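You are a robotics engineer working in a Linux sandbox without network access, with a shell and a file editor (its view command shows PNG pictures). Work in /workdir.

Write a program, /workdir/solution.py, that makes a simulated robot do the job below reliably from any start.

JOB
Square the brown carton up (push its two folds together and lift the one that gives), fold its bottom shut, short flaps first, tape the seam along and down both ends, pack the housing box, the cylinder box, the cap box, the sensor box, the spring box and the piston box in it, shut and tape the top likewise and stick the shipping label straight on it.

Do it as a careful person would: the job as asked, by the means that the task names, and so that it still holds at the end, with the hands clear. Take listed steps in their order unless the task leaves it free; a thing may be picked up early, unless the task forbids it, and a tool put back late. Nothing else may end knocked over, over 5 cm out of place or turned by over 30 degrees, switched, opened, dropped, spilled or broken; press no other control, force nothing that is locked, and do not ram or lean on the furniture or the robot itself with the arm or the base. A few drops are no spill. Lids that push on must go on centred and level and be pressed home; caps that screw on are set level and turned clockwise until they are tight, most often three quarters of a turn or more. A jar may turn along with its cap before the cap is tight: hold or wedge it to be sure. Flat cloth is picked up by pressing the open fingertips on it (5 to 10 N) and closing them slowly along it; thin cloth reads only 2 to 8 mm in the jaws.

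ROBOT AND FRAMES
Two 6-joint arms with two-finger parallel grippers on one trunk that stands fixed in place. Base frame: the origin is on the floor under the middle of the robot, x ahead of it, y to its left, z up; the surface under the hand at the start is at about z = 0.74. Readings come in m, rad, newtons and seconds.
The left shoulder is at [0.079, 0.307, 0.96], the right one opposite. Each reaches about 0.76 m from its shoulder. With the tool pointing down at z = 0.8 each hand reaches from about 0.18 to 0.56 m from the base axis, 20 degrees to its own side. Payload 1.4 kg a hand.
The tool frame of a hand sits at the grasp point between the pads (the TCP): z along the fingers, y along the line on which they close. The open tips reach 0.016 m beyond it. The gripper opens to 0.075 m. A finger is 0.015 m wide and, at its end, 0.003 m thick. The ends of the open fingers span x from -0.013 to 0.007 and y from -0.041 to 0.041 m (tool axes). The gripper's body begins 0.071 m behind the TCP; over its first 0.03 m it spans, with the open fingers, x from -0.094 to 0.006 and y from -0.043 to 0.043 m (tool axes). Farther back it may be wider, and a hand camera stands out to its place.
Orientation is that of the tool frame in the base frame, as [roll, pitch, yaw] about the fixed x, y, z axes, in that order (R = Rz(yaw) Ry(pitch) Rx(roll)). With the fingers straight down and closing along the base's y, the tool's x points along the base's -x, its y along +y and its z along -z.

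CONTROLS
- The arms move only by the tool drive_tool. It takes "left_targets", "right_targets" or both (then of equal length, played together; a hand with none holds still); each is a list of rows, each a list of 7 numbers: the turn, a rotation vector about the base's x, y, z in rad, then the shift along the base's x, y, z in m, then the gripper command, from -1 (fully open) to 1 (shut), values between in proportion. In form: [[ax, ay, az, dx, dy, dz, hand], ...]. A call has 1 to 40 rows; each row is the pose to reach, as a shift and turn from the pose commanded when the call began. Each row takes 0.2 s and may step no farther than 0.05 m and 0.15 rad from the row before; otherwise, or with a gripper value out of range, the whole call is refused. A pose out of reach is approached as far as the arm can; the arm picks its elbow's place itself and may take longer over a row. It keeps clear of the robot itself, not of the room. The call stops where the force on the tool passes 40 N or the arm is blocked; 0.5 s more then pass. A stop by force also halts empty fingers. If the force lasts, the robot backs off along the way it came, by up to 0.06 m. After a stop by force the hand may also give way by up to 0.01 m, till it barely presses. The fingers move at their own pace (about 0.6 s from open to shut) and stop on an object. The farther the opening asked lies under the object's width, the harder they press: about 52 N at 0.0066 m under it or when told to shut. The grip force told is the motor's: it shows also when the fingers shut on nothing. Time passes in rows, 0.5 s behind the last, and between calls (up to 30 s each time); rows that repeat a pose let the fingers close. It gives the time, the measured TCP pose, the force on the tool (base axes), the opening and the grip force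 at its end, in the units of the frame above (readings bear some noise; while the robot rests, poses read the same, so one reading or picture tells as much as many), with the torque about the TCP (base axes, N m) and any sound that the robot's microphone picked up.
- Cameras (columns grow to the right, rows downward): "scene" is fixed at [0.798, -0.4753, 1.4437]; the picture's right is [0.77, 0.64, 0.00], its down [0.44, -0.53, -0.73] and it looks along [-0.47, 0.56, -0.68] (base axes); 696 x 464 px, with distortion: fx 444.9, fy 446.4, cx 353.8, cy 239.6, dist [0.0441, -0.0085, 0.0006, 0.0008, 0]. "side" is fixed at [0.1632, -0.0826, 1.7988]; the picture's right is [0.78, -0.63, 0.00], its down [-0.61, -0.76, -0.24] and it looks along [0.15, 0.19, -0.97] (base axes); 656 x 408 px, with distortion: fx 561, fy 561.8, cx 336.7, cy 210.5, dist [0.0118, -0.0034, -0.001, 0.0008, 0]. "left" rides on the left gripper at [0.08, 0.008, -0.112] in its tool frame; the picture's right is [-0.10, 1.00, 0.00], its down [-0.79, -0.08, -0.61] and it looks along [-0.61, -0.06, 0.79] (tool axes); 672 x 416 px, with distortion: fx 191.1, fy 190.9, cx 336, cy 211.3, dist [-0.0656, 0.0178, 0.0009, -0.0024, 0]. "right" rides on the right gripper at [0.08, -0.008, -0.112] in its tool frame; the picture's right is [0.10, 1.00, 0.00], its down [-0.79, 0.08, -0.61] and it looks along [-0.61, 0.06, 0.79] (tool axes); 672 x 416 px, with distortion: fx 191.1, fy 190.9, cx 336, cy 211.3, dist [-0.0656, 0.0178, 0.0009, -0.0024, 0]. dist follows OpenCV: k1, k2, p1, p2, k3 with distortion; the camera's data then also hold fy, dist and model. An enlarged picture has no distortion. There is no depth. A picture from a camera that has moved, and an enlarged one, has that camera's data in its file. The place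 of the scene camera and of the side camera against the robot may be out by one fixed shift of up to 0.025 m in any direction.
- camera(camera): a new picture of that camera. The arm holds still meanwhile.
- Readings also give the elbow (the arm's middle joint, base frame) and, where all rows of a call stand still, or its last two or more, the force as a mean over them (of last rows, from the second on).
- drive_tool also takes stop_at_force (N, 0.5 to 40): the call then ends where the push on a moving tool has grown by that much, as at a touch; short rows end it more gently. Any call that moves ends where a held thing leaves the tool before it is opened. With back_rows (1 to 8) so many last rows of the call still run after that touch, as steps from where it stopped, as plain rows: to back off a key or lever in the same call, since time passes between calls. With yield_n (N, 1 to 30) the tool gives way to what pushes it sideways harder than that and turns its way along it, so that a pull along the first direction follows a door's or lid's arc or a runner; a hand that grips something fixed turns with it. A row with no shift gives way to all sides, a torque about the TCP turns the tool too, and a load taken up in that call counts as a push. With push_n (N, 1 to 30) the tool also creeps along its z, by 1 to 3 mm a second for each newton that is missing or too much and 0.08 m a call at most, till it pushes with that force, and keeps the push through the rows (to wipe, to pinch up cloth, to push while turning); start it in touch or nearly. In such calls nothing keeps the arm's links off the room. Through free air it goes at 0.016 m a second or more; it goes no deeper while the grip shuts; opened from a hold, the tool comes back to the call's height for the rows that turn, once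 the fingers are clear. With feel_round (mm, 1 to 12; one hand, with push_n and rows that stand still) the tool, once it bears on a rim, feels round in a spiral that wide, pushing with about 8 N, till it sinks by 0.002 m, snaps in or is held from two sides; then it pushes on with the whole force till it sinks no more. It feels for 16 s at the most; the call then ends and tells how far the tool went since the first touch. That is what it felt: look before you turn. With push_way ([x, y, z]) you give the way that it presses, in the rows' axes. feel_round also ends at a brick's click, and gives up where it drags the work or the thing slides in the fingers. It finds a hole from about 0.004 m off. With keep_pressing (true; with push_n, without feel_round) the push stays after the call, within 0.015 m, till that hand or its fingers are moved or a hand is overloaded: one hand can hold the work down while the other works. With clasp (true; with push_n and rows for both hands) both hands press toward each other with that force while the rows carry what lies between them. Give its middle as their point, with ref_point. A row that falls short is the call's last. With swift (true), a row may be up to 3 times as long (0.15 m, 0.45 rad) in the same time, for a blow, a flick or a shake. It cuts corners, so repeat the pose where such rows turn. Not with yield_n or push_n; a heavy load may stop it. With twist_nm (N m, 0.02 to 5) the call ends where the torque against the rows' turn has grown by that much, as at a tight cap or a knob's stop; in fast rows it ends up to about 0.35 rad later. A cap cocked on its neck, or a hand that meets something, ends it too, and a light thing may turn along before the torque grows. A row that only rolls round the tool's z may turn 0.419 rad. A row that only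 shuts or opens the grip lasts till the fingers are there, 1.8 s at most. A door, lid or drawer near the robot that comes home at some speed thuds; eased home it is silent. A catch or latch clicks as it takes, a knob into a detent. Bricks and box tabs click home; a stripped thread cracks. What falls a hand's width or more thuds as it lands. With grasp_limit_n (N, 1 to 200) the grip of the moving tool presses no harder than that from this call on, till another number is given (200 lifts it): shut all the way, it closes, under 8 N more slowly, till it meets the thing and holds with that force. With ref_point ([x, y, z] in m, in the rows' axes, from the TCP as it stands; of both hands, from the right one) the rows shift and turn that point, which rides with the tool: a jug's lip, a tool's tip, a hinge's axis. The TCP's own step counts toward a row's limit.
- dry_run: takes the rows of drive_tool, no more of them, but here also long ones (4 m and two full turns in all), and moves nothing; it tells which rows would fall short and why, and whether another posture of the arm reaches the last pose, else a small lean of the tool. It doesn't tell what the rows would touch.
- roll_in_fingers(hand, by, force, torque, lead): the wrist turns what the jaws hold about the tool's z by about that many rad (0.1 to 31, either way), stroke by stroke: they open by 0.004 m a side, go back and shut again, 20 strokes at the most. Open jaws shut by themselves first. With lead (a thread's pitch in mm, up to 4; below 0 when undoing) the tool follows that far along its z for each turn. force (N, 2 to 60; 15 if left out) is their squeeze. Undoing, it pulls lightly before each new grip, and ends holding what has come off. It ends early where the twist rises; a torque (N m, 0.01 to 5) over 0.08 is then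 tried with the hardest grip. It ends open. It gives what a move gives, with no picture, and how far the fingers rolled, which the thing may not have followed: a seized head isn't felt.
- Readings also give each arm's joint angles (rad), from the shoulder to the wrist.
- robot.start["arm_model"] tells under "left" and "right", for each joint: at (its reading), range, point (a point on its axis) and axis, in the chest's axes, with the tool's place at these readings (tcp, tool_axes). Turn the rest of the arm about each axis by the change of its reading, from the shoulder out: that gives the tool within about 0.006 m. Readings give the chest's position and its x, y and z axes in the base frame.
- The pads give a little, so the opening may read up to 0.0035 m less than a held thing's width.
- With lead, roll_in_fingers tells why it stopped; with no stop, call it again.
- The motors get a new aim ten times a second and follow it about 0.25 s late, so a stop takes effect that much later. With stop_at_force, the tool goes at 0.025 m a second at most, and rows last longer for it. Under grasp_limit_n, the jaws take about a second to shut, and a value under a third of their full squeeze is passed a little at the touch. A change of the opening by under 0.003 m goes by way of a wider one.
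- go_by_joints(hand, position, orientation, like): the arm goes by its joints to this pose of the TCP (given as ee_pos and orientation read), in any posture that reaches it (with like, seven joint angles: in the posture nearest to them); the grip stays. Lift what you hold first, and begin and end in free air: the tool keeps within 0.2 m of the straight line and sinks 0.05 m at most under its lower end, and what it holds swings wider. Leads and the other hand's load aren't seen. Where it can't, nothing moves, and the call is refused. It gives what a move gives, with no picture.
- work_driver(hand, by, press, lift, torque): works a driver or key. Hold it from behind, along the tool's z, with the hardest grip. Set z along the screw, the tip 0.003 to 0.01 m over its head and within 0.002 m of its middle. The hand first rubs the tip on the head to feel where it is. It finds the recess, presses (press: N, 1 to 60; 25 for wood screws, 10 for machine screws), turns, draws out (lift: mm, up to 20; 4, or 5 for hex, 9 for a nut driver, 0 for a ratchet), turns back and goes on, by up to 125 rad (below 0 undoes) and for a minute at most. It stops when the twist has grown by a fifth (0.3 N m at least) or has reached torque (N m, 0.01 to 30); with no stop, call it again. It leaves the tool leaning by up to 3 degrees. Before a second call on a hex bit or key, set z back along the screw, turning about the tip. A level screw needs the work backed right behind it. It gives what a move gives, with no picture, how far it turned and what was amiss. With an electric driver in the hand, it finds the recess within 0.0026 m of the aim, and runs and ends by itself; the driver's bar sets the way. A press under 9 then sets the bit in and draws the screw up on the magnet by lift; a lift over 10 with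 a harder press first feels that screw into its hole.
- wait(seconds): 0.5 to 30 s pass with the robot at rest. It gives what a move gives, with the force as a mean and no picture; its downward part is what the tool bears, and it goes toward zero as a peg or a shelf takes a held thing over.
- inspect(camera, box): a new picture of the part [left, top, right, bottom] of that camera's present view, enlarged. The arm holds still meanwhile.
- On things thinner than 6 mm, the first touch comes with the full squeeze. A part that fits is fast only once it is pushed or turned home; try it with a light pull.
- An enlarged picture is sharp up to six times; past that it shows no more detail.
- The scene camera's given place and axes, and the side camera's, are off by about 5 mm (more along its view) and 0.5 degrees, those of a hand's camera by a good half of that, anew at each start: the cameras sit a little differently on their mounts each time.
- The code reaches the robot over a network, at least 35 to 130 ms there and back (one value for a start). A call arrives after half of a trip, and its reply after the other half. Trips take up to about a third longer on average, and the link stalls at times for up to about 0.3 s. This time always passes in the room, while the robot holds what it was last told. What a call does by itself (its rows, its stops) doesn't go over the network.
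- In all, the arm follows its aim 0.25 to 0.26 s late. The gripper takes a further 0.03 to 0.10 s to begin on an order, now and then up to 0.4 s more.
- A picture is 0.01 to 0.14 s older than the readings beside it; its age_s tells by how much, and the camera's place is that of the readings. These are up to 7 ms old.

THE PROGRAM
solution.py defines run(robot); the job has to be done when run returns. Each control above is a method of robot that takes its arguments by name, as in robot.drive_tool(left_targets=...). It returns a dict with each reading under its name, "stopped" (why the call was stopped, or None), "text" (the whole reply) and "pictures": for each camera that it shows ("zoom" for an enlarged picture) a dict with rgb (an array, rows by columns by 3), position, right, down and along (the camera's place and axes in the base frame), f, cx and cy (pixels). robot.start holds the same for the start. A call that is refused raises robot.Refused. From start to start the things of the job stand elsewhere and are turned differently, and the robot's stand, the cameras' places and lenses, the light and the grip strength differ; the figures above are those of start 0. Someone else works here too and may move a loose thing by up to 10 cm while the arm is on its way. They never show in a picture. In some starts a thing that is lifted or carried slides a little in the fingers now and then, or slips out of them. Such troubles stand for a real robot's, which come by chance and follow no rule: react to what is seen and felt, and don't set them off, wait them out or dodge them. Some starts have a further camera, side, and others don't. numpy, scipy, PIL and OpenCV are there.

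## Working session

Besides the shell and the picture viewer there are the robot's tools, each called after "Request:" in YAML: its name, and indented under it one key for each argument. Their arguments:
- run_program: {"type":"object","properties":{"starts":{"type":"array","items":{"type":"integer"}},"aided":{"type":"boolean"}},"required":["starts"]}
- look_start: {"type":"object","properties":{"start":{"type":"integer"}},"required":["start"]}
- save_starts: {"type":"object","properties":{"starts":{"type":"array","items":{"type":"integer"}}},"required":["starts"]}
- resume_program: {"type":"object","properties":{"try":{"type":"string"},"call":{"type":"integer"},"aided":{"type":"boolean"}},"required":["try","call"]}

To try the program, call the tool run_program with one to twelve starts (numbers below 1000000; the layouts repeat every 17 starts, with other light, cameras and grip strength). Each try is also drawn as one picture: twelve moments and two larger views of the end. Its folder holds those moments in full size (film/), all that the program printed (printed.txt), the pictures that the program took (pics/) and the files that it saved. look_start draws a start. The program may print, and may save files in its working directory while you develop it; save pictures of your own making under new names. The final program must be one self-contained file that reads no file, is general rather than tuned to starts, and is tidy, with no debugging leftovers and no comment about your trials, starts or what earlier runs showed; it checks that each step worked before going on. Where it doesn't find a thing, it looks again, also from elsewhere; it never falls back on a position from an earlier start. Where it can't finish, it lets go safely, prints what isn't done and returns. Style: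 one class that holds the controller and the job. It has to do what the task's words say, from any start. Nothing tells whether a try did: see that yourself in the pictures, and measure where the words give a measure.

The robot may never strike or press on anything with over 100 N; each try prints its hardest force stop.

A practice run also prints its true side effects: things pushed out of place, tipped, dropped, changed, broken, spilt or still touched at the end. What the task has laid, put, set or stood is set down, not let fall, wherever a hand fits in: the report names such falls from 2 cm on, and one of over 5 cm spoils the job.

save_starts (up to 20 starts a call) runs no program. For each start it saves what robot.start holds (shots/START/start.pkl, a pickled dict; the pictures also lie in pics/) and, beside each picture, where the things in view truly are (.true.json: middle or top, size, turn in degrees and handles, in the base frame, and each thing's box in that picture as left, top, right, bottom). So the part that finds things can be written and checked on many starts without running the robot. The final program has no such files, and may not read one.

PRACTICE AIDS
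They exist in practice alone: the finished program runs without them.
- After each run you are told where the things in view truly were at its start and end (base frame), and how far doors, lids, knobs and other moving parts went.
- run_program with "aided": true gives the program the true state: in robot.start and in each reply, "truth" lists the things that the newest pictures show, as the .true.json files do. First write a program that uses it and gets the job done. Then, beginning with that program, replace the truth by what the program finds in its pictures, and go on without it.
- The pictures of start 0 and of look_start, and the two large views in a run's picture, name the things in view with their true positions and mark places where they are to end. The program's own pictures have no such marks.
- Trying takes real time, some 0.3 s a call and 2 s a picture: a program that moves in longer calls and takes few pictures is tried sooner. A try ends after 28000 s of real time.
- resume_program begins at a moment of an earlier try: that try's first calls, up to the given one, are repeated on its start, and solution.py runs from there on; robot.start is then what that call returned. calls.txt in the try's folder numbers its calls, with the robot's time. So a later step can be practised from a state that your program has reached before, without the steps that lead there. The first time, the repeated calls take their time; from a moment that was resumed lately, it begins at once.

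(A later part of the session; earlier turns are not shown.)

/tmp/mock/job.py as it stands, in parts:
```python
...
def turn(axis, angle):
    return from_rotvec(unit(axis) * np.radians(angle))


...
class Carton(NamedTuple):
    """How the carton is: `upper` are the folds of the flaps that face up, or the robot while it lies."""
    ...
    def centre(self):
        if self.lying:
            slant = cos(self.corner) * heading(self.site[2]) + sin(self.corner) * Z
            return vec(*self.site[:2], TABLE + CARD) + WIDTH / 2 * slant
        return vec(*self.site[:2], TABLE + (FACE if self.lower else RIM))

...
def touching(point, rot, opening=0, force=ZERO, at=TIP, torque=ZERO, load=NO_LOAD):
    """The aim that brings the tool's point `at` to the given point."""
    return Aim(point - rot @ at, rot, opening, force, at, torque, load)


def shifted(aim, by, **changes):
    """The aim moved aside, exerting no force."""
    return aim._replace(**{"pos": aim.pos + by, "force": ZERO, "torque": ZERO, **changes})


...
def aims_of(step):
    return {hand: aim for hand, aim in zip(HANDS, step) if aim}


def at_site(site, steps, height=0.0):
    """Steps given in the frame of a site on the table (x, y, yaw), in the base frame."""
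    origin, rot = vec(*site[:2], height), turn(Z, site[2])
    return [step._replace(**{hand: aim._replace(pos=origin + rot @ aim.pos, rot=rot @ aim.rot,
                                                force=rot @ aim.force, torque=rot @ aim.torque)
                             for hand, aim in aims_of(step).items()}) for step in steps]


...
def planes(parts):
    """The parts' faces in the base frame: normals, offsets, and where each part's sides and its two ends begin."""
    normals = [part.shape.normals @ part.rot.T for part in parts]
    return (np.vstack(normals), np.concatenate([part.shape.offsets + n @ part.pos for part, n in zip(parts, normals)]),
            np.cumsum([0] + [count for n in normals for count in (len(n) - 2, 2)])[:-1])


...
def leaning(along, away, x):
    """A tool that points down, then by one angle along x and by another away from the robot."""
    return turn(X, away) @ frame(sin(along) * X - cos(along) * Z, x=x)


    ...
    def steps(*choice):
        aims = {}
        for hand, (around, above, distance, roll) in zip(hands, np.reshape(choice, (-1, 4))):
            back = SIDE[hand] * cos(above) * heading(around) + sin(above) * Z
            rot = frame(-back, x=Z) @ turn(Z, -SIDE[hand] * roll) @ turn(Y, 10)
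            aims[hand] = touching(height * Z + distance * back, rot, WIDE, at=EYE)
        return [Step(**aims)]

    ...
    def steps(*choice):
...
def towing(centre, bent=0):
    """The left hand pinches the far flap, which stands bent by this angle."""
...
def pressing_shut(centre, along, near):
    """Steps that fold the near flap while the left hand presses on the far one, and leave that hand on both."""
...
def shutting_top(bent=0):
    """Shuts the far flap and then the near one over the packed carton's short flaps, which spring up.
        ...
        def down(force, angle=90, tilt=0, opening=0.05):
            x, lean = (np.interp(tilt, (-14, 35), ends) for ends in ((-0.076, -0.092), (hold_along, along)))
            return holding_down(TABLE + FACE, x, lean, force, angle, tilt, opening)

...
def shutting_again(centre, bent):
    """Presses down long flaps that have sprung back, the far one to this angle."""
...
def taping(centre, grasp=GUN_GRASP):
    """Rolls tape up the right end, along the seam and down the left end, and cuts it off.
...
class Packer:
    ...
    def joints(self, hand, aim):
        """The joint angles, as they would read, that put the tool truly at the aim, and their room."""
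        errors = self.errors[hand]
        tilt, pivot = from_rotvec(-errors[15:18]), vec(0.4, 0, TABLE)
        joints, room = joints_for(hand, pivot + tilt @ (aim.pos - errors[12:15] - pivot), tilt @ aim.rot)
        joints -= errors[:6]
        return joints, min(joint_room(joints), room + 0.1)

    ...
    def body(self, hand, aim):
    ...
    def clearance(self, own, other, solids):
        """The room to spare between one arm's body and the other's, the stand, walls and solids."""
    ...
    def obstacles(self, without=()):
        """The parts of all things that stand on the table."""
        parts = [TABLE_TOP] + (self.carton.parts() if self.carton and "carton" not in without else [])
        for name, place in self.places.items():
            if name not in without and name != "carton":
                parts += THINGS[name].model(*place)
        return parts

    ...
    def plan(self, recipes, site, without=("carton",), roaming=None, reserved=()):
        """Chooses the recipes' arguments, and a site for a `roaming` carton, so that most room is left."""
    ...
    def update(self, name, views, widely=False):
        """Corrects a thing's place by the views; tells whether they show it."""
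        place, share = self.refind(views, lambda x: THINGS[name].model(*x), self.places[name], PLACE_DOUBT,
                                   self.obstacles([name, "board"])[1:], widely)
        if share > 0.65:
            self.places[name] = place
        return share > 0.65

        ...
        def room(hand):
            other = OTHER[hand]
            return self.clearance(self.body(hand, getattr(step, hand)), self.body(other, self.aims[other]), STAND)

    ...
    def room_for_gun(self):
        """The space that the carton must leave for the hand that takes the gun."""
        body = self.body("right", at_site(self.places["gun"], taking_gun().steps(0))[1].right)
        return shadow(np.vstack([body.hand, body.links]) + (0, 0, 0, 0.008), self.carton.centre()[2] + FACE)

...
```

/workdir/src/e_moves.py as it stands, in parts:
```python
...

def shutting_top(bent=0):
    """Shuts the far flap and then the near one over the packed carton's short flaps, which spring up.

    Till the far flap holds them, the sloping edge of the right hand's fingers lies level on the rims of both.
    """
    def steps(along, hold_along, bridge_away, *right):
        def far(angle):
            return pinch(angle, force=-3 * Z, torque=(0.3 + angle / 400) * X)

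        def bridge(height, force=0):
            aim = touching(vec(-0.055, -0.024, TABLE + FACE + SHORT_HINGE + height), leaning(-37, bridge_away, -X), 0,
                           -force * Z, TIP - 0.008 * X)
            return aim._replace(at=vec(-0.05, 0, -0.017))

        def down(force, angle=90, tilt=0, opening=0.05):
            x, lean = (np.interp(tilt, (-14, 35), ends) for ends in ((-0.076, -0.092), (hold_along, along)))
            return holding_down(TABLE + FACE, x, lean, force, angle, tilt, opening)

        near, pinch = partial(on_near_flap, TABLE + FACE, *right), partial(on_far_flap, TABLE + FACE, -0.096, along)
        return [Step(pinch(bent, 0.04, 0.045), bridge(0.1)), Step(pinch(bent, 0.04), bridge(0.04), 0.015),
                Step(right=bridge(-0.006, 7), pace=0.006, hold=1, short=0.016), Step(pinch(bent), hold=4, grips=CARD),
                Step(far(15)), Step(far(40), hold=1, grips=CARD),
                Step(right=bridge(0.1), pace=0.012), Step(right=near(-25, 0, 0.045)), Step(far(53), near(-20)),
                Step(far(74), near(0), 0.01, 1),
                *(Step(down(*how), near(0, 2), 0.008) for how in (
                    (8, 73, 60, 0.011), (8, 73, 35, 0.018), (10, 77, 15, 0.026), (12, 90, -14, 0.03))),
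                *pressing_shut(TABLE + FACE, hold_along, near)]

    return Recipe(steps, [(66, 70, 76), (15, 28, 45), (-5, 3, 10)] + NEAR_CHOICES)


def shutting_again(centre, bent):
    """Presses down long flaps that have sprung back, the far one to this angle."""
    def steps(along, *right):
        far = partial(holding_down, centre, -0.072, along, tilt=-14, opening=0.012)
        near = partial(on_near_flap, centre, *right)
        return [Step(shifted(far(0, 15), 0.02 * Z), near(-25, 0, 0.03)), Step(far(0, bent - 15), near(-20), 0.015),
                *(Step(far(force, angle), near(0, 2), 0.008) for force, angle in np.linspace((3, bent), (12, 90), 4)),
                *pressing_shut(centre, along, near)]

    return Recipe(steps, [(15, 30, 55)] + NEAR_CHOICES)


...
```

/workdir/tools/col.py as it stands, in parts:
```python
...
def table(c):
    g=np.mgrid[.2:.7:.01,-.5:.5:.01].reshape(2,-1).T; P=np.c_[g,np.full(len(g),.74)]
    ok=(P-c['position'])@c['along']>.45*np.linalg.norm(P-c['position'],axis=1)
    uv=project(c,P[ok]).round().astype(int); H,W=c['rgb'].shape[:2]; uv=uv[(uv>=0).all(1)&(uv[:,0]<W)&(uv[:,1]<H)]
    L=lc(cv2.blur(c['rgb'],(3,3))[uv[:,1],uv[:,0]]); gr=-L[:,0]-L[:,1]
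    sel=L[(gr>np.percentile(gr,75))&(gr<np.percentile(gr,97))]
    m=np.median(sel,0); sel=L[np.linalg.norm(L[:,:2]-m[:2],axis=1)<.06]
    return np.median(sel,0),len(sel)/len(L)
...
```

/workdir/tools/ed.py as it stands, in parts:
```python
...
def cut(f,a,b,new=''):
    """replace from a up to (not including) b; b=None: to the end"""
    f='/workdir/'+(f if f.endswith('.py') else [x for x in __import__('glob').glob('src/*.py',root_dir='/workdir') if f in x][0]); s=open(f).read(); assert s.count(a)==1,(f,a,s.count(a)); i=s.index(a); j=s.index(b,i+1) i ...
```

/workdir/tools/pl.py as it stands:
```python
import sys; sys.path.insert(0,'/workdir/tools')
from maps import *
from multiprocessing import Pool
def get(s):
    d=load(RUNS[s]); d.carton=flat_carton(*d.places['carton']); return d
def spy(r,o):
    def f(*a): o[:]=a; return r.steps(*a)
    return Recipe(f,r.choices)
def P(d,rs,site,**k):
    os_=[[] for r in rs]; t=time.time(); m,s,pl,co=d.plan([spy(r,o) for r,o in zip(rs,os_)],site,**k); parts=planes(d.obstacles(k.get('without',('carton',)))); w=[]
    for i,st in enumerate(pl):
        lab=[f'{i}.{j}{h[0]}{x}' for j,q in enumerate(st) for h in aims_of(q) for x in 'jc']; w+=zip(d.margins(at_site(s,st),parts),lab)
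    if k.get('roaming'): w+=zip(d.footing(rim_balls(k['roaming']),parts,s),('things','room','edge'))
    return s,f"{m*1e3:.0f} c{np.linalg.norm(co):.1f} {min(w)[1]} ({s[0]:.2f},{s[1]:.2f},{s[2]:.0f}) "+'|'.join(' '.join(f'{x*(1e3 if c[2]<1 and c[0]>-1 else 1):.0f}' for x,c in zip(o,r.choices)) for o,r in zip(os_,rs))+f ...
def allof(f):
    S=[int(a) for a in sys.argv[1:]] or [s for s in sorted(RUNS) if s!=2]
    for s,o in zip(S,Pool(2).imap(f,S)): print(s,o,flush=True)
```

```bash
cd /workdir; cat /tmp/t3.py; cat tools/maps.py | head -40; cat tools/why.py; cat tools/ed.py; sed -n 1,105p src/b_arm.py
```

```text
import sys; sys.path.insert(0,'/workdir/tools')
from pl import *
def f(s):
    d=get(s); d.log=lambda *a:0; c=d.carton=Carton(vec(.39,0,-75),90,(90,0,90,0),lying=False); z=c.centre()[2]
    R=[shutting_bottom(),taping(z),ROLL_DOWN,ROLL_OVER,towing(z)]
    site,o=P(d,R,TAPING_SITE,roaming=c,reserved=[d.room_for_gun()])
    return ' '.join(o.split()[:4])+' '+o.split('|')[1]+' '+o.split()[-1]
allof(f)
import sys; sys.path.insert(0,'/workdir')
from dev import *
def load(run,tag='re'):
    d=Dev.__new__(Dev); restore(d,f'/workdir/runs/{run}/state_{tag}.pkl'); d.log=print; return d
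RUNS={**{s:f'048_start{s}' for s in(0,1,3,4,5,6,7,9,12,13,14,16)},2:'047_start2',10:'047_start10',15:'047_start15',8:'047_start161'}
K=3
def px(p): return tuple(np.round([(.75-p[1])*100*K,(.85-p[0])*100*K]).astype(int).tolist())
def draw(d):
    g=np.stack(np.meshgrid(.85-np.arange(95*K)/100/K,.75-np.arange(155*K)/100/K,indexing='ij'),-1)
    im=np.zeros(g.shape[:2]+(3,),np.uint8); im[on_floor(d.room,g)>.005]=90; im[on_floor(d.table,g)>.005]=(120,190,120)
    for n,p in d.places.items(): poly(im,THINGS[n].model(*p),(0,0,200) if n!='carton' else (0,100,160))
    poly(im,[BEAM],(255,255,255))
    for h in HANDS: cv2.circle(im,px(SHOULDER[h]),int(47*K),(255,0,0))
    return im
def poly(im,parts,col):
    for part in parts: cv2.polylines(im,[cv2.convexHull(np.array([px(q) for q in part.shape.starts@part.rot.T+part.pos]))],True,col)
def sheet(ims,cols=4,out='/workdir/v/a.png'):
    ims=list(ims)+[0*ims[0]]*(-len(ims)%cols); cv2.imwrite(out,np.vstack([np.hstack(ims[i:i+cols]) for i in range(0,len(ims),cols)]))
if __name__=='__main__':
    ims=[]
    for s in sorted(RUNS):
        try: im=draw(load(RUNS[s]))
        except Exception as e: print(s,repr(e)); continue
        cv2.putText(im,str(s),(5,20),0,.7,(255,255,255),2); ims.append(im)
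    sheet(ims)
"""why did the last drive call of a run fall short"""
import sys; sys.path.insert(0,'/workdir/tools')
from views import *
last=None
for n,c,a,r in records('/workdir/runs/'+sys.argv[1]):
    if c=='drive_tool' and ('out of reach' in r['text'] or r['stopped']):
        print(n,[l[:500] for l in r['text'].split('\n') if 'out of reach' in l or 'stopped in' in l],[len(v) for v in a.values()],*[f3(r[h+'_joint angles'],2) for h in HANDS])
def sub(f,a,b):
    f='/workdir/'+(f if f.endswith('.py') else [x for x in __import__('glob').glob('src/*.py',root_dir='/workdir') if f in x][0]); s=open(f).read(); assert s.count(a)==1,(f,a,s.count(a)); open(f,'w').write(s.replace(a,b))
def cut(f,a,b,new=''):
    """replace from a up to (not including) b; b=None: to the end"""
    f='/workdir/'+(f if f.endswith('.py') else [x for x in __import__('glob').glob('src/*.py',root_dir='/workdir') if f in x][0]); s=open(f).read(); assert s.count(a)==1,(f,a,s.count(a)); i=s.index(a); j=s.index(b,i+1) if b else len(s); open(f,'w').write(s[:i]+new+s[j:]); return s[i:j]

# ---------------------------------------------------------------- the arms

SIDE = {"left": -1, "right": 1}
OTHER = {"left": "right", "right": "left"}
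SHOULDER = {"left": vec(0.06, 0.3, 0.96), "right": vec(0.06, -0.3, 0.96)}
JOINT_RANGE = np.array([[-2.583, 3.019], [-1.536, 2.059], [0.035, 3.054],
                        [-1.536, 1.536], [0.035, 3.107], [-2.059, 2.059]])
JOINT_STIFFNESS = vec(80, 80, 80, 10, 10, 10)
JOINT_GIVE, TOOL_GIVE = 0.3, 0.115
JOINT_DRAG = vec(2.3, 6.3, 5.3, 3.5, 3.9, 4.0) / 1000
JOINT_LEVER = vec(0.4, 0.4, 0.35, 0.3, 0.3, 0.3)
UPPER_ARM, FOREARM, ELBOW_OFFSET, WRIST = 0.264, 0.245, 0.06, 0.074
WRIST_TO_TCP = vec(0.0441, 0, 0.1663)
TIP = vec(0, 0, 0.016)
CORNER = vec(0.007, 0, 0.016)
EYE = vec(0.08, 0, -0.112)
WIDE = 0.075
FINGERTIP = vec(0.004, 0.0399, 0.0124)

Chain = namedtuple("Chain", "tcp rot points axes")


def chain(hand, joints):
    """Forward kinematics: the tool's pose, and a point on each joint's axis with that axis."""
    side = SIDE[hand]
    out = vec(np.cos(joints[0]), side * np.sin(joints[0]), 0)
    across = vec(-out[1], out[0], 0)
    upper, fore, wrist = (np.sin(a) * out + np.cos(a) * Z for a in np.cumsum(joints[1:4]))
    shoulder = SHOULDER[hand] + 0.02 * out
    elbow = shoulder + UPPER_ARM * upper
    pitch = elbow + ELBOW_OFFSET * cross(fore, across) + FOREARM * fore
    yaw = pitch + WRIST * wrist
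    under = cross(across, wrist)
    z = np.sin(joints[4]) * wrist + side * np.cos(joints[4]) * across
    x = np.cos(joints[5]) * under + side * np.sin(joints[5]) * cross(z, under)
    rot = np.column_stack([x, cross(z, x), z])
    return Chain(yaw + rot @ WRIST_TO_TCP, rot,
                 np.array([SHOULDER[hand], shoulder, elbow, pitch, yaw, yaw]),
                 np.array([side * Z, across, across, across, side * under, side * z]))


def joint_room(joints):
    return min((joints - JOINT_RANGE[:, 0]).min(), (JOINT_RANGE[:, 1] - joints).min())


def joints_for(hand, pos, rot):
    """Inverse kinematics: the joint angles, and their room to the nearest limit in radians."""
    side = SIDE[hand]
    wrist = pos - rot @ WRIST_TO_TCP - SHOULDER[hand]
    swing = np.arctan2(wrist[1], wrist[0])
    out = vec(np.cos(swing), np.sin(swing), 0)
    z = rot[:, 2]
    lateral = np.arcsin(np.clip(z[1] * out[0] - z[0] * out[1], -1, 1))
    pitch = np.arctan2(-z[2], z @ out)
    pitch += 2 * np.pi * (pitch < -1.5)
    ahead = np.hypot(wrist[0], wrist[1]) - 0.02 - WRIST * np.cos(pitch)
    up = wrist[2] + WRIST * np.sin(pitch)
    fore, span = np.hypot(FOREARM, ELBOW_OFFSET), np.hypot(ahead, up)
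    bend = np.arccos(np.clip((span ** 2 - UPPER_ARM ** 2 - fore ** 2) / (2 * UPPER_ARM * fore), -1, 1))
    lift = np.arctan2(ahead, up) - np.arctan2(fore * np.sin(bend), UPPER_ARM + fore * np.cos(bend))
    elbow = bend + np.arctan2(ELBOW_OFFSET, FOREARM)
    under = -np.sin(pitch) * out - np.cos(pitch) * Z
    roll = np.arctan2(cross(under, rot[:, 0]) @ z, under @ rot[:, 0])
    joints = vec(side * swing, lift, elbow, pitch - lift - elbow + np.pi / 2,
                 np.pi / 2 - side * lateral, side * roll)
    return joints, min(joint_room(joints), 8 * (UPPER_ARM + fore - span))


@lru_cache(None)
def hand_balls(opening):
    """The hand as balls (x, y, z, radius) in the tool frame; the last four are its camera."""
    balls = []
    for side in (1, -1):
        for x, z, r in ((0.003, 0.012, 0.004), (-0.005, 0.012, 0.004), (0.002, 0.001, 0.006),
                        (-0.013, 0.002, 0.006), (0, -0.013, 0.008), (-0.024, -0.011, 0.008),
                        (-0.003, -0.031, 0.011), (-0.022, -0.03, 0.011), (-0.04, -0.028, 0.01),
                        (-0.005, -0.056, 0.014), (-0.03, -0.055, 0.014), (-0.055, -0.05, 0.014),
                        (-0.079, -0.058, 0.014)):
            balls.append((x, side * (opening / 2 + r - 0.002), z, r))
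        balls += [(x, side * 0.026, -0.084, 0.018) for x in (-0.01, -0.033, -0.056, -0.079)]
    balls += [(-0.01, 0, -0.084, 0.018), (-0.079, 0, -0.088, 0.018)]
    balls += [(-0.044, 0, z, 0.034) for z in (-0.11, -0.138, -0.166)]
    balls += [(0.005, 0, -0.122, 0.01), (0.03, 0, -0.122, 0.01), (0.055, 0, -0.122, 0.01), (0.086, 0, -0.12, 0.019)]
    return np.array(balls)


def placed(balls, pos, rot):
    return np.column_stack([balls[:, :3] @ rot.T + pos, balls[:, 3]])


def link_balls(arm):
    """Upper arm, forearm and wrist as balls in the base frame; the last two are a motor that juts out."""
    _, shoulder, elbow, pitch, yaw, _ = arm.points
    fore = from_rotvec(arm.axes[1] * np.arctan2(ELBOW_OFFSET, FOREARM)) @ unit(pitch - elbow)
    shares, motor = np.arange(9)[:, None] / 8, cross(unit(yaw - pitch), arm.axes[3])
    centres = np.vstack([shoulder + shares * (elbow - shoulder), pitch - (1 - shares) * FOREARM * fore,
                         (pitch + yaw) / 2, yaw, yaw + 0.035 * motor, yaw + 0.07 * motor])
    return np.column_stack([centres, np.full(len(centres), 0.035)])


def apart(balls, others):
    return (cdist(balls[:, :3], others[:, :3]) - balls[:, 3:] - others[:, 3]).min()
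```

```bash
mkdir -p /tmp/w; cd /tmp/w; python /workdir/tools/maps.py; cat > /tmp/t5.py <<'E'
import sys; sys.path.insert(0,'/workdir/tools')
from pl import *
def f(s):
    d=get(s); d.log=lambda *a:0; c=d.carton=Carton(vec(.39,0,-75),90,(65,0,65,0),90,lying=False); z=c.centre()[2]
    for b in BOXES: d.places.pop(b,0)
    o=''
    for R,site in (([shutting_top(),towing(z)],vec(.42,-.08,-60)),([taping(z),Recipe(labelling,[])],TAPING_SITE)):
        o+=' || '+' '.join(P(d,R,site,roaming=c,reserved=[d.room_for_gun()])[1].split()[:4])
    return o
allof(f)
E
time python /tmp/t5.py
```

```text
0  || -4 c3.5 0.9lj (0.47,-0.09,-88) || 5 c1.8 1.8rj (0.44,-0.08,-42)
1  || 9 c0.9 0.9lj (0.44,-0.17,-57) || 11 c0.3 0.1lj (0.46,0.01,-21)
3  || -1 c3.0 0.9lj (0.50,-0.06,-81) || 11 c0.3 0.1lj (0.45,-0.05,-33)
4  || 10 c0.6 0.9lj (0.44,-0.16,-53) || 10 c0.6 0.1lj (0.45,-0.08,-31)
5  || 2 c1.9 0.9lj (0.46,-0.15,-57) || 11 c0.2 0.1lj (0.46,0.02,-24)
6  || 4 c1.6 0.9lj (0.44,-0.17,-59) || 8 c0.7 0.24rc (0.45,-0.03,-25)
7  || 4 c1.7 0.9lj (0.45,-0.16,-51) || 4 c2.1 0.1lj (0.45,-0.12,-38)
8  || 3 c2.0 0.9lj (0.43,-0.18,-62) || 9 c0.6 0.1lj (0.45,-0.08,-36)
9  || 3 c2.0 0.9lj (0.44,-0.18,-61) || 11 c0.2 0.24rc (0.46,0.03,-23)
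10  || -7 c4.3 0.9lj (0.43,-0.11,-89) || 4 c1.4 0.24rc (0.43,-0.10,-30)
12  || -2 c3.3 0.9lj (0.53,0.00,-80) || 11 c0.3 0.1lj (0.46,0.02,-25)
13  || -1 c2.7 0.9lj (0.53,-0.00,-78) || 11 c0.2 0.1lj (0.46,0.01,-25)
14  || 5 c1.5 0.9lj (0.48,-0.06,-84) || 11 c0.4 0.1lj (0.45,-0.04,-32)
15  || 4 c1.5 0.9lj (0.44,-0.17,-62) || 4 c1.7 0.1lj (0.46,-0.10,-22)
16  || -23 c12.9 0.9lj (0.46,-0.08,-77) || -1 c2.9 0.24rc (0.42,-0.09,-21)
real	4m31.255s
user	5m51.534s
sys	0m0.216s
```

View /workdir/v/a.png

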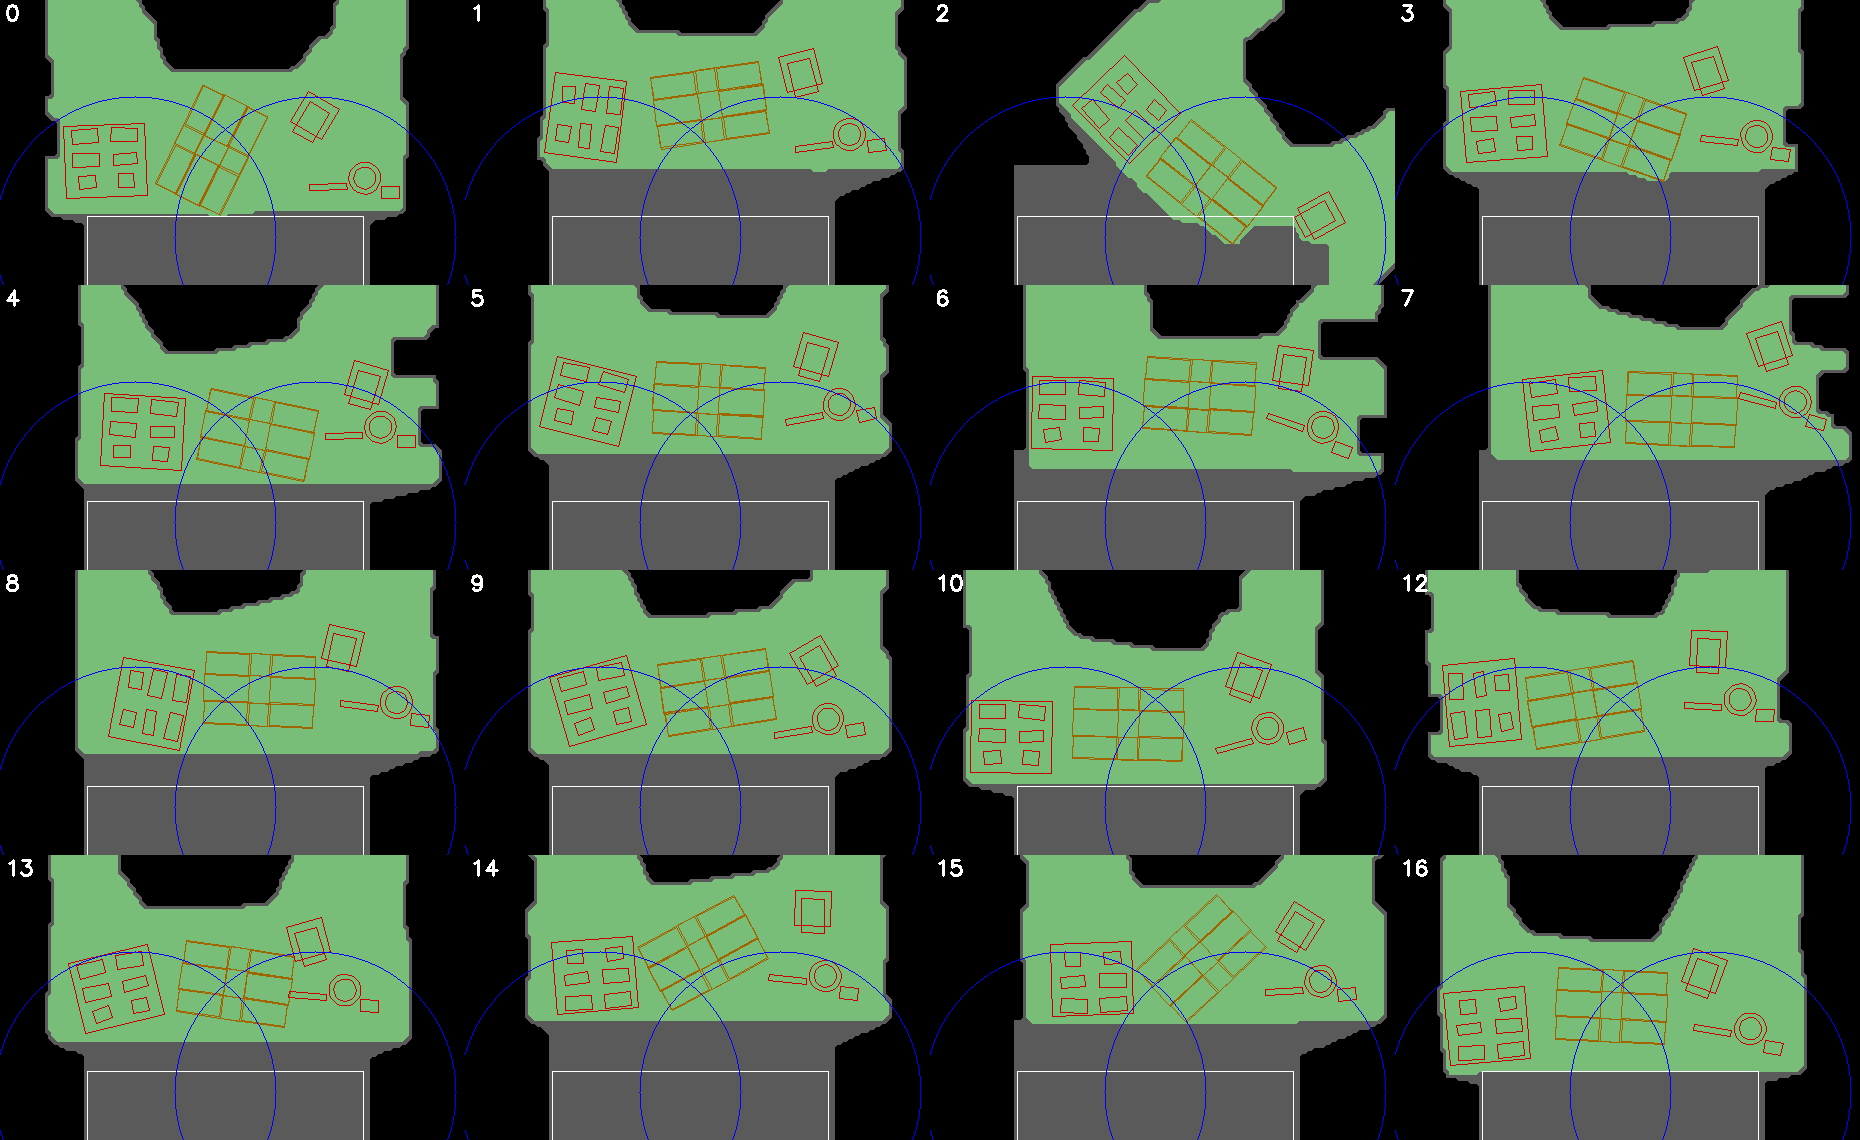

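```bash
cd /tmp/w; cat > /tmp/t6.py <<'E'
import sys; sys.path.insert(0,'/workdir/tools')
from pl import *
d=get(6); d.log=lambda *a:0; d.places={}; d.room[:]=1; d.table[:]=1
for h in HANDS: d.errors[h][:]=0
c=d.carton=Carton(vec(.39,0,-75),90,(65,0,65,0),90,lying=False); z=c.centre()[2]
r=shutting_top()
for site in [(.45,-.03,-30),(.44,-.08,-42),(.42,-.09,-25)]:
    site=vec(*site); print(site,P(d,[r],site)[1]); st=at_site(site,d.plan([r],site).steps[0]); sol=planes(d.obstacles(['carton'])); B={}
    for i,s in enumerate(st[:15]):
        B.update({h:d.body(h,a) for h,a in aims_of(s).items()}); o=f'{i}'
        for h,a in aims_of(s).items():
            b=B[h]; o+=f' {h[0]} j{b.room*100:.0f} c{d.clearance(b,B.get(OTHER[h]),sol)*1e3:.0f} st{d.clearance(b,None,sol)*1e3:.0f} {f3(d.joints(h,a)[0],2)}' if min(b.room*.1,d.clearance(b,B.get(OTHER[h]),sol))<.008 else ''
        if len(o)>2: print(o)
E
python /tmp/t6.py
```

```text
[  0.45  -0.03 -30.  ] -33 c25.3 0.0rj (0.45,-0.03,-30) 66 26 10 9 -26 32 -96 1s
0 r j-33 c62 st205 [0.41 1.06 0.61 1.77 0.97 0.78]
1 r j-9 c63 st149 [0.41 1.06 0.86 1.53 0.97 0.78]
2 r j5 c72 st103 [0.41 1.11 0.95 1.39 0.97 0.78]
6 r j-33 c28 st205 [0.41 1.06 0.61 1.77 0.97 0.78]
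9 l j-1 c-20 st-20 [1.10 0.81 2.41 -1.45 2.54 -1.15]
10 l j26 c-15 st-15 [1.08 0.64 2.44 -1.17 2.47 -0.82]
[  0.44  -0.08 -42.  ] -17 c12.3 0.9lc (0.44,-0.08,-42) 66 25 10 9 -27 32 -97 2s
0 r j-0 c62 st205 [0.31 0.74 1.19 1.44 0.94 0.91]
6 r j-0 c28 st205 [0.31 0.74 1.19 1.44 0.94 0.91]
9 l j-6 c-17 st-17 [1.09 0.82 2.40 -1.50 2.32 -1.21]
10 l j18 c-16 st-16 [1.07 0.66 2.43 -1.25 2.26 -0.91]
[  0.42  -0.09 -25.  ] -40 c28.5 0.9lc (0.42,-0.09,-25) 66 22 10 13 -24 39 -101 1s
0 r j-24 c62 st205 [0.31 0.83 1.05 1.67 1.04 0.57]
1 r j-4 c63 st149 [0.31 0.89 1.20 1.47 1.04 0.57]
6 r j-24 c28 st205 [0.31 0.83 1.05 1.67 1.04 0.57]
8 l j37 c-4 st-4 [1.22 0.58 2.22 -0.70 2.63 -0.50]
9 l j22 c-40 st-40 [1.27 0.85 2.13 -1.08 2.79 -1.00]
10 l j29 c-30 st-30 [1.26 0.71 2.14 -0.77 2.71 -0.61]
11 l j39 c-4 st-4 [1.20 0.51 2.22 -0.58 2.50 -0.16]
--
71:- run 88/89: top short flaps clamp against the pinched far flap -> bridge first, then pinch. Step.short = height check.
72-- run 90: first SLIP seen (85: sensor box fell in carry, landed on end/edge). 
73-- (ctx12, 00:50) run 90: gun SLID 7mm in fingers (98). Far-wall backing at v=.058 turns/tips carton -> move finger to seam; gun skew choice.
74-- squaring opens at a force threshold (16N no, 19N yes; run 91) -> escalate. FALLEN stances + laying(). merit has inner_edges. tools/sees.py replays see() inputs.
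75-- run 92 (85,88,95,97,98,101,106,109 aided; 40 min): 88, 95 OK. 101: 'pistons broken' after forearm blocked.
```

```bash
cd /workdir; ls runs/092_start101 | head -80 | tr '\n' ' '; ls runs/092_start101/pics | head -40 | tr '\n' ' '
```

```text
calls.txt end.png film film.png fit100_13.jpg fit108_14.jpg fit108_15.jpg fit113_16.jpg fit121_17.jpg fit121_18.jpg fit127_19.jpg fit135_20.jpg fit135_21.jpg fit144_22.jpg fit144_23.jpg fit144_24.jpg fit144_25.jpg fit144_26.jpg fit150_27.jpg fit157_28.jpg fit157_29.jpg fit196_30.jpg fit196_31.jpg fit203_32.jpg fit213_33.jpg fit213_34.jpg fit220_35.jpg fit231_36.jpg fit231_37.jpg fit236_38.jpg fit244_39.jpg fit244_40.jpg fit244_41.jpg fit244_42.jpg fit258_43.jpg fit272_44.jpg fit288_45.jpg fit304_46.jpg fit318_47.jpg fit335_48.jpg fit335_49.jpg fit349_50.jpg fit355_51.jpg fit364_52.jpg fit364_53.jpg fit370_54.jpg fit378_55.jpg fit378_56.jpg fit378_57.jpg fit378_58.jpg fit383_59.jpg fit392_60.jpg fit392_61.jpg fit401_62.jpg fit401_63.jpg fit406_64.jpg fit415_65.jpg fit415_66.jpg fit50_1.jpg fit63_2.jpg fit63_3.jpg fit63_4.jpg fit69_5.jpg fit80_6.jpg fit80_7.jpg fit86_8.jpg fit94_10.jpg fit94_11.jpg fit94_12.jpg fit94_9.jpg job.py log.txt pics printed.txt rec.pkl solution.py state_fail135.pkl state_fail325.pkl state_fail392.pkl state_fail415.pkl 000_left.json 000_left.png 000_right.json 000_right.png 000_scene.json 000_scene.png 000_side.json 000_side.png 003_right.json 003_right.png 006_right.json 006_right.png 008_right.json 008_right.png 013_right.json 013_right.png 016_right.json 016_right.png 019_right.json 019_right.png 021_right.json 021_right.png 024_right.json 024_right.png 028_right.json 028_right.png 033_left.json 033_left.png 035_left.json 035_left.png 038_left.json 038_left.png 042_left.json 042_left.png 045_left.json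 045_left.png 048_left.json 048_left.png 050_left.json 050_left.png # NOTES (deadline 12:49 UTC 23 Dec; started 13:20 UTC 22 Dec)
```

View /workdir/runs/092_start101/pics/000_scene.png

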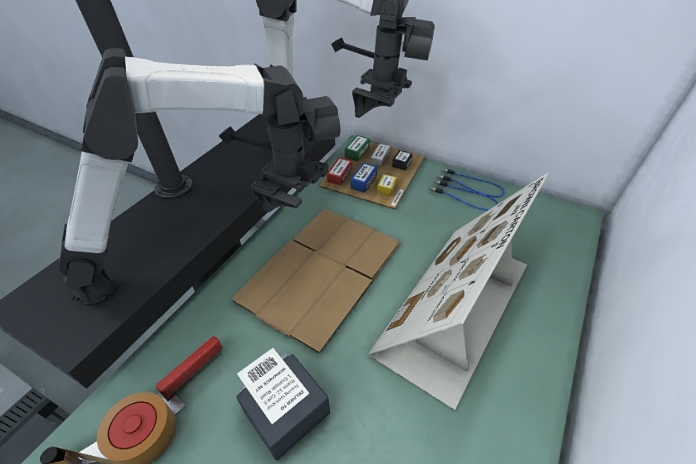

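```bash
cd /workdir; cat > /tmp/e.py <<'E'
import sys; sys.path.insert(0,'/workdir/tools')
from ed import *
cut('e_moves','def shutting_top(','def shutting_again(','''def shutting_top(bent=0):
    """Shuts the far flap and then the near one over the packed carton's short flaps, which spring up.

    The sloping edge of the right hand's fingers lies level on the rims of both till the left hand has bent the far
    flap over them, and then presses that flap down by its rim.
    """
    def steps(along, hold_along, bridge_away, high_away, rim_x, *right):
        def far(angle):
            return pinch(angle, force=-3 * Z, torque=(0.3 + angle / 400) * X)

        def edge(x, y, yaw, height, force=0):
            rot = turn(Z, yaw) @ leaning(-37, np.interp(height, (0.06, 0.1), (bridge_away, high_away)), -X)
            aim = touching(vec(x, y, TABLE + FACE + SHORT_HINGE + height), rot, 0, -force * Z, TIP - 0.008 * X)
            return aim._replace(at=vec(-0.05, 0, -0.017))

        def on_rim(angle, force=0, up=0.0):
            return edge(rim_x, 0.023 + FLAP * (1 - sin(angle)), -20, 0.005 + FLAP * cos(angle) + up, force)

        near, pinch = partial(on_near_flap, TABLE + FACE, *right), partial(on_far_flap, TABLE + FACE, -0.096, along)
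        bridge = partial(edge, -0.055, -0.024, 0)
        down, *finish = pressing_shut(TABLE + FACE, hold_along, near)
        return [Step(pinch(bent, 0.04, 0.045), bridge(0.1)), Step(pinch(bent, 0.04), bridge(0.04), 0.015),
                Step(right=bridge(-0.006, 7), pace=0.006, hold=1, short=0.016), Step(pinch(bent), hold=4, grips=CARD),
                Step(far(15)), Step(far(40), hold=1, grips=CARD), Step(right=bridge(0.1), pace=0.012),
                Step(far(50), on_rim(50, up=0.04)), Step(right=on_rim(50), pace=0.01),
                Step(pinch(50), on_rim(50, 7), 0.006), Step(pinch(50, 0.024), hold=2),
                Step(pinch(50, 0.024, 0.04), pace=0.01), Step(shifted(down.left, 0.09 * Z)),
                *(Step(right=on_rim(angle, 10), pace=0.008) for angle in (60, 75, 90)), Step(shifted(down.left, ZERO)),
                down, Step(right=on_rim(90, up=0.1), pace=0.015), Step(right=near(-25, 0, 0.045)),
                Step(right=near(-20)), *finish]

    return Recipe(steps, [(64, 70, 76), (15, 28, 45), (-5, 3, 10), (0, 10, 28), (-0.02, 0, 0.025)] + NEAR_CHOICES)


''')
E
python /tmp/e.py; cat > /tmp/t5.py <<'E'
import sys; sys.path.insert(0,'/workdir/tools')
from pl import *
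def f(s):
    d=get(s); d.log=lambda *a:0; c=d.carton=Carton(vec(.39,0,-75),90,(65,0,65,0),90,lying=False); z=c.centre()[2]
    for b in BOXES: d.places.pop(b,0)
    o=P(d,[shutting_top(),taping(z),Recipe(labelling,[]),towing(z)],TAPING_SITE,roaming=c,reserved=[d.room_for_gun()])[1]
    return o.split('|')[0]+' '+o.split()[-1]
allof(f)
E
cd /tmp/w; python /tmp/t6.py;  time python /tmp/t5.py 0 10 12 13 16 4
```

```text
[  0.45  -0.03 -30.  ] -21 c17.0 0.8rj (0.45,-0.03,-30) 69 34 10 28 1 17 -19 33 -85 2s
1 r j-9 c63 st149 [0.41 1.06 0.86 1.53 0.97 0.78]
2 r j5 c72 st103 [0.41 1.11 0.95 1.39 0.97 0.78]
8 r j-21 c61 st162 [0.36 1.34 0.24 1.64 0.91 1.15]
9 r j-21 c61 st162 [0.36 1.34 0.24 1.64 0.91 1.15]
12 l j60 c-6 st154 [0.59 0.27 1.74 0.52 1.41 0.20]
13 r j-4 c-1 st152 [0.36 1.21 0.55 1.47 0.91 1.14]
14 r j7 c10 st134 [0.35 1.16 0.72 1.36 0.91 1.13]
[  0.44  -0.08 -42.  ] 6 c1.5 0.12lc (0.44,-0.08,-42) 70 28 7 16 25 2 -29 30 -97 3s
12 l j60 c6 st188 [0.65 0.51 1.36 0.80 1.31 0.04]
13 r j17 c7 st152 [0.21 0.98 0.98 1.27 0.92 1.21]
[  0.42  -0.09 -25.  ] -6 c9.4 0.8rj (0.42,-0.09,-25) 64 31 10 28 8 3 -23 33 -100 3s
0 r j0 c65 st204 [0.24 0.70 1.32 1.44 0.84 0.39]
1 r j-4 c63 st149 [0.31 0.89 1.20 1.47 1.04 0.57]
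6 r j0 c25 st204 [0.24 0.70 1.32 1.44 0.84 0.39]
7 l j39 c4 st4 [1.21 0.54 2.19 -0.56 2.62 -0.39]
8 r j-6 c68 st162 [0.27 1.05 0.82 1.49 0.94 0.93]
9 r j-6 c68 st162 [0.27 1.05 0.82 1.49 0.94 0.93]
12 l j60 c-5 st129 [0.78 0.35 1.61 0.60 1.55 0.42]
13 r j-0 c-1 st152 [0.26 1.03 0.90 1.44 0.94 0.91]
14 r j7 c9 st134 [0.25 1.02 0.99 1.37 0.94 0.90]
0 -1 c4.5 1.24rc (0.43,-0.08,-42) 68 31 10 22 16 1 -31 31 -87 43s
10 2 c3.8 1.24rc (0.43,-0.09,-40) 64 33 9 18 17 1 -24 30 -95 40s
12 -3 c6.1 2.8rj (0.43,-0.00,-33) 66 35 10 23 7 -4 -26 31 -91 34s
13 -0 c4.2 2.8rj (0.43,-0.00,-34) 66 34 10 21 12 -3 -27 30 -92 34s
16 -7 c5.3 1.24rc (0.42,-0.07,-40) 68 31 10 17 21 7 -26 30 -87 35s
4 7 c1.3 0.12lc (0.44,-0.07,-40) 70 28 10 18 25 4 -28 25 -95 40s
real	1m56.349s
user	3m42.830s
sys	0m0.377s
```

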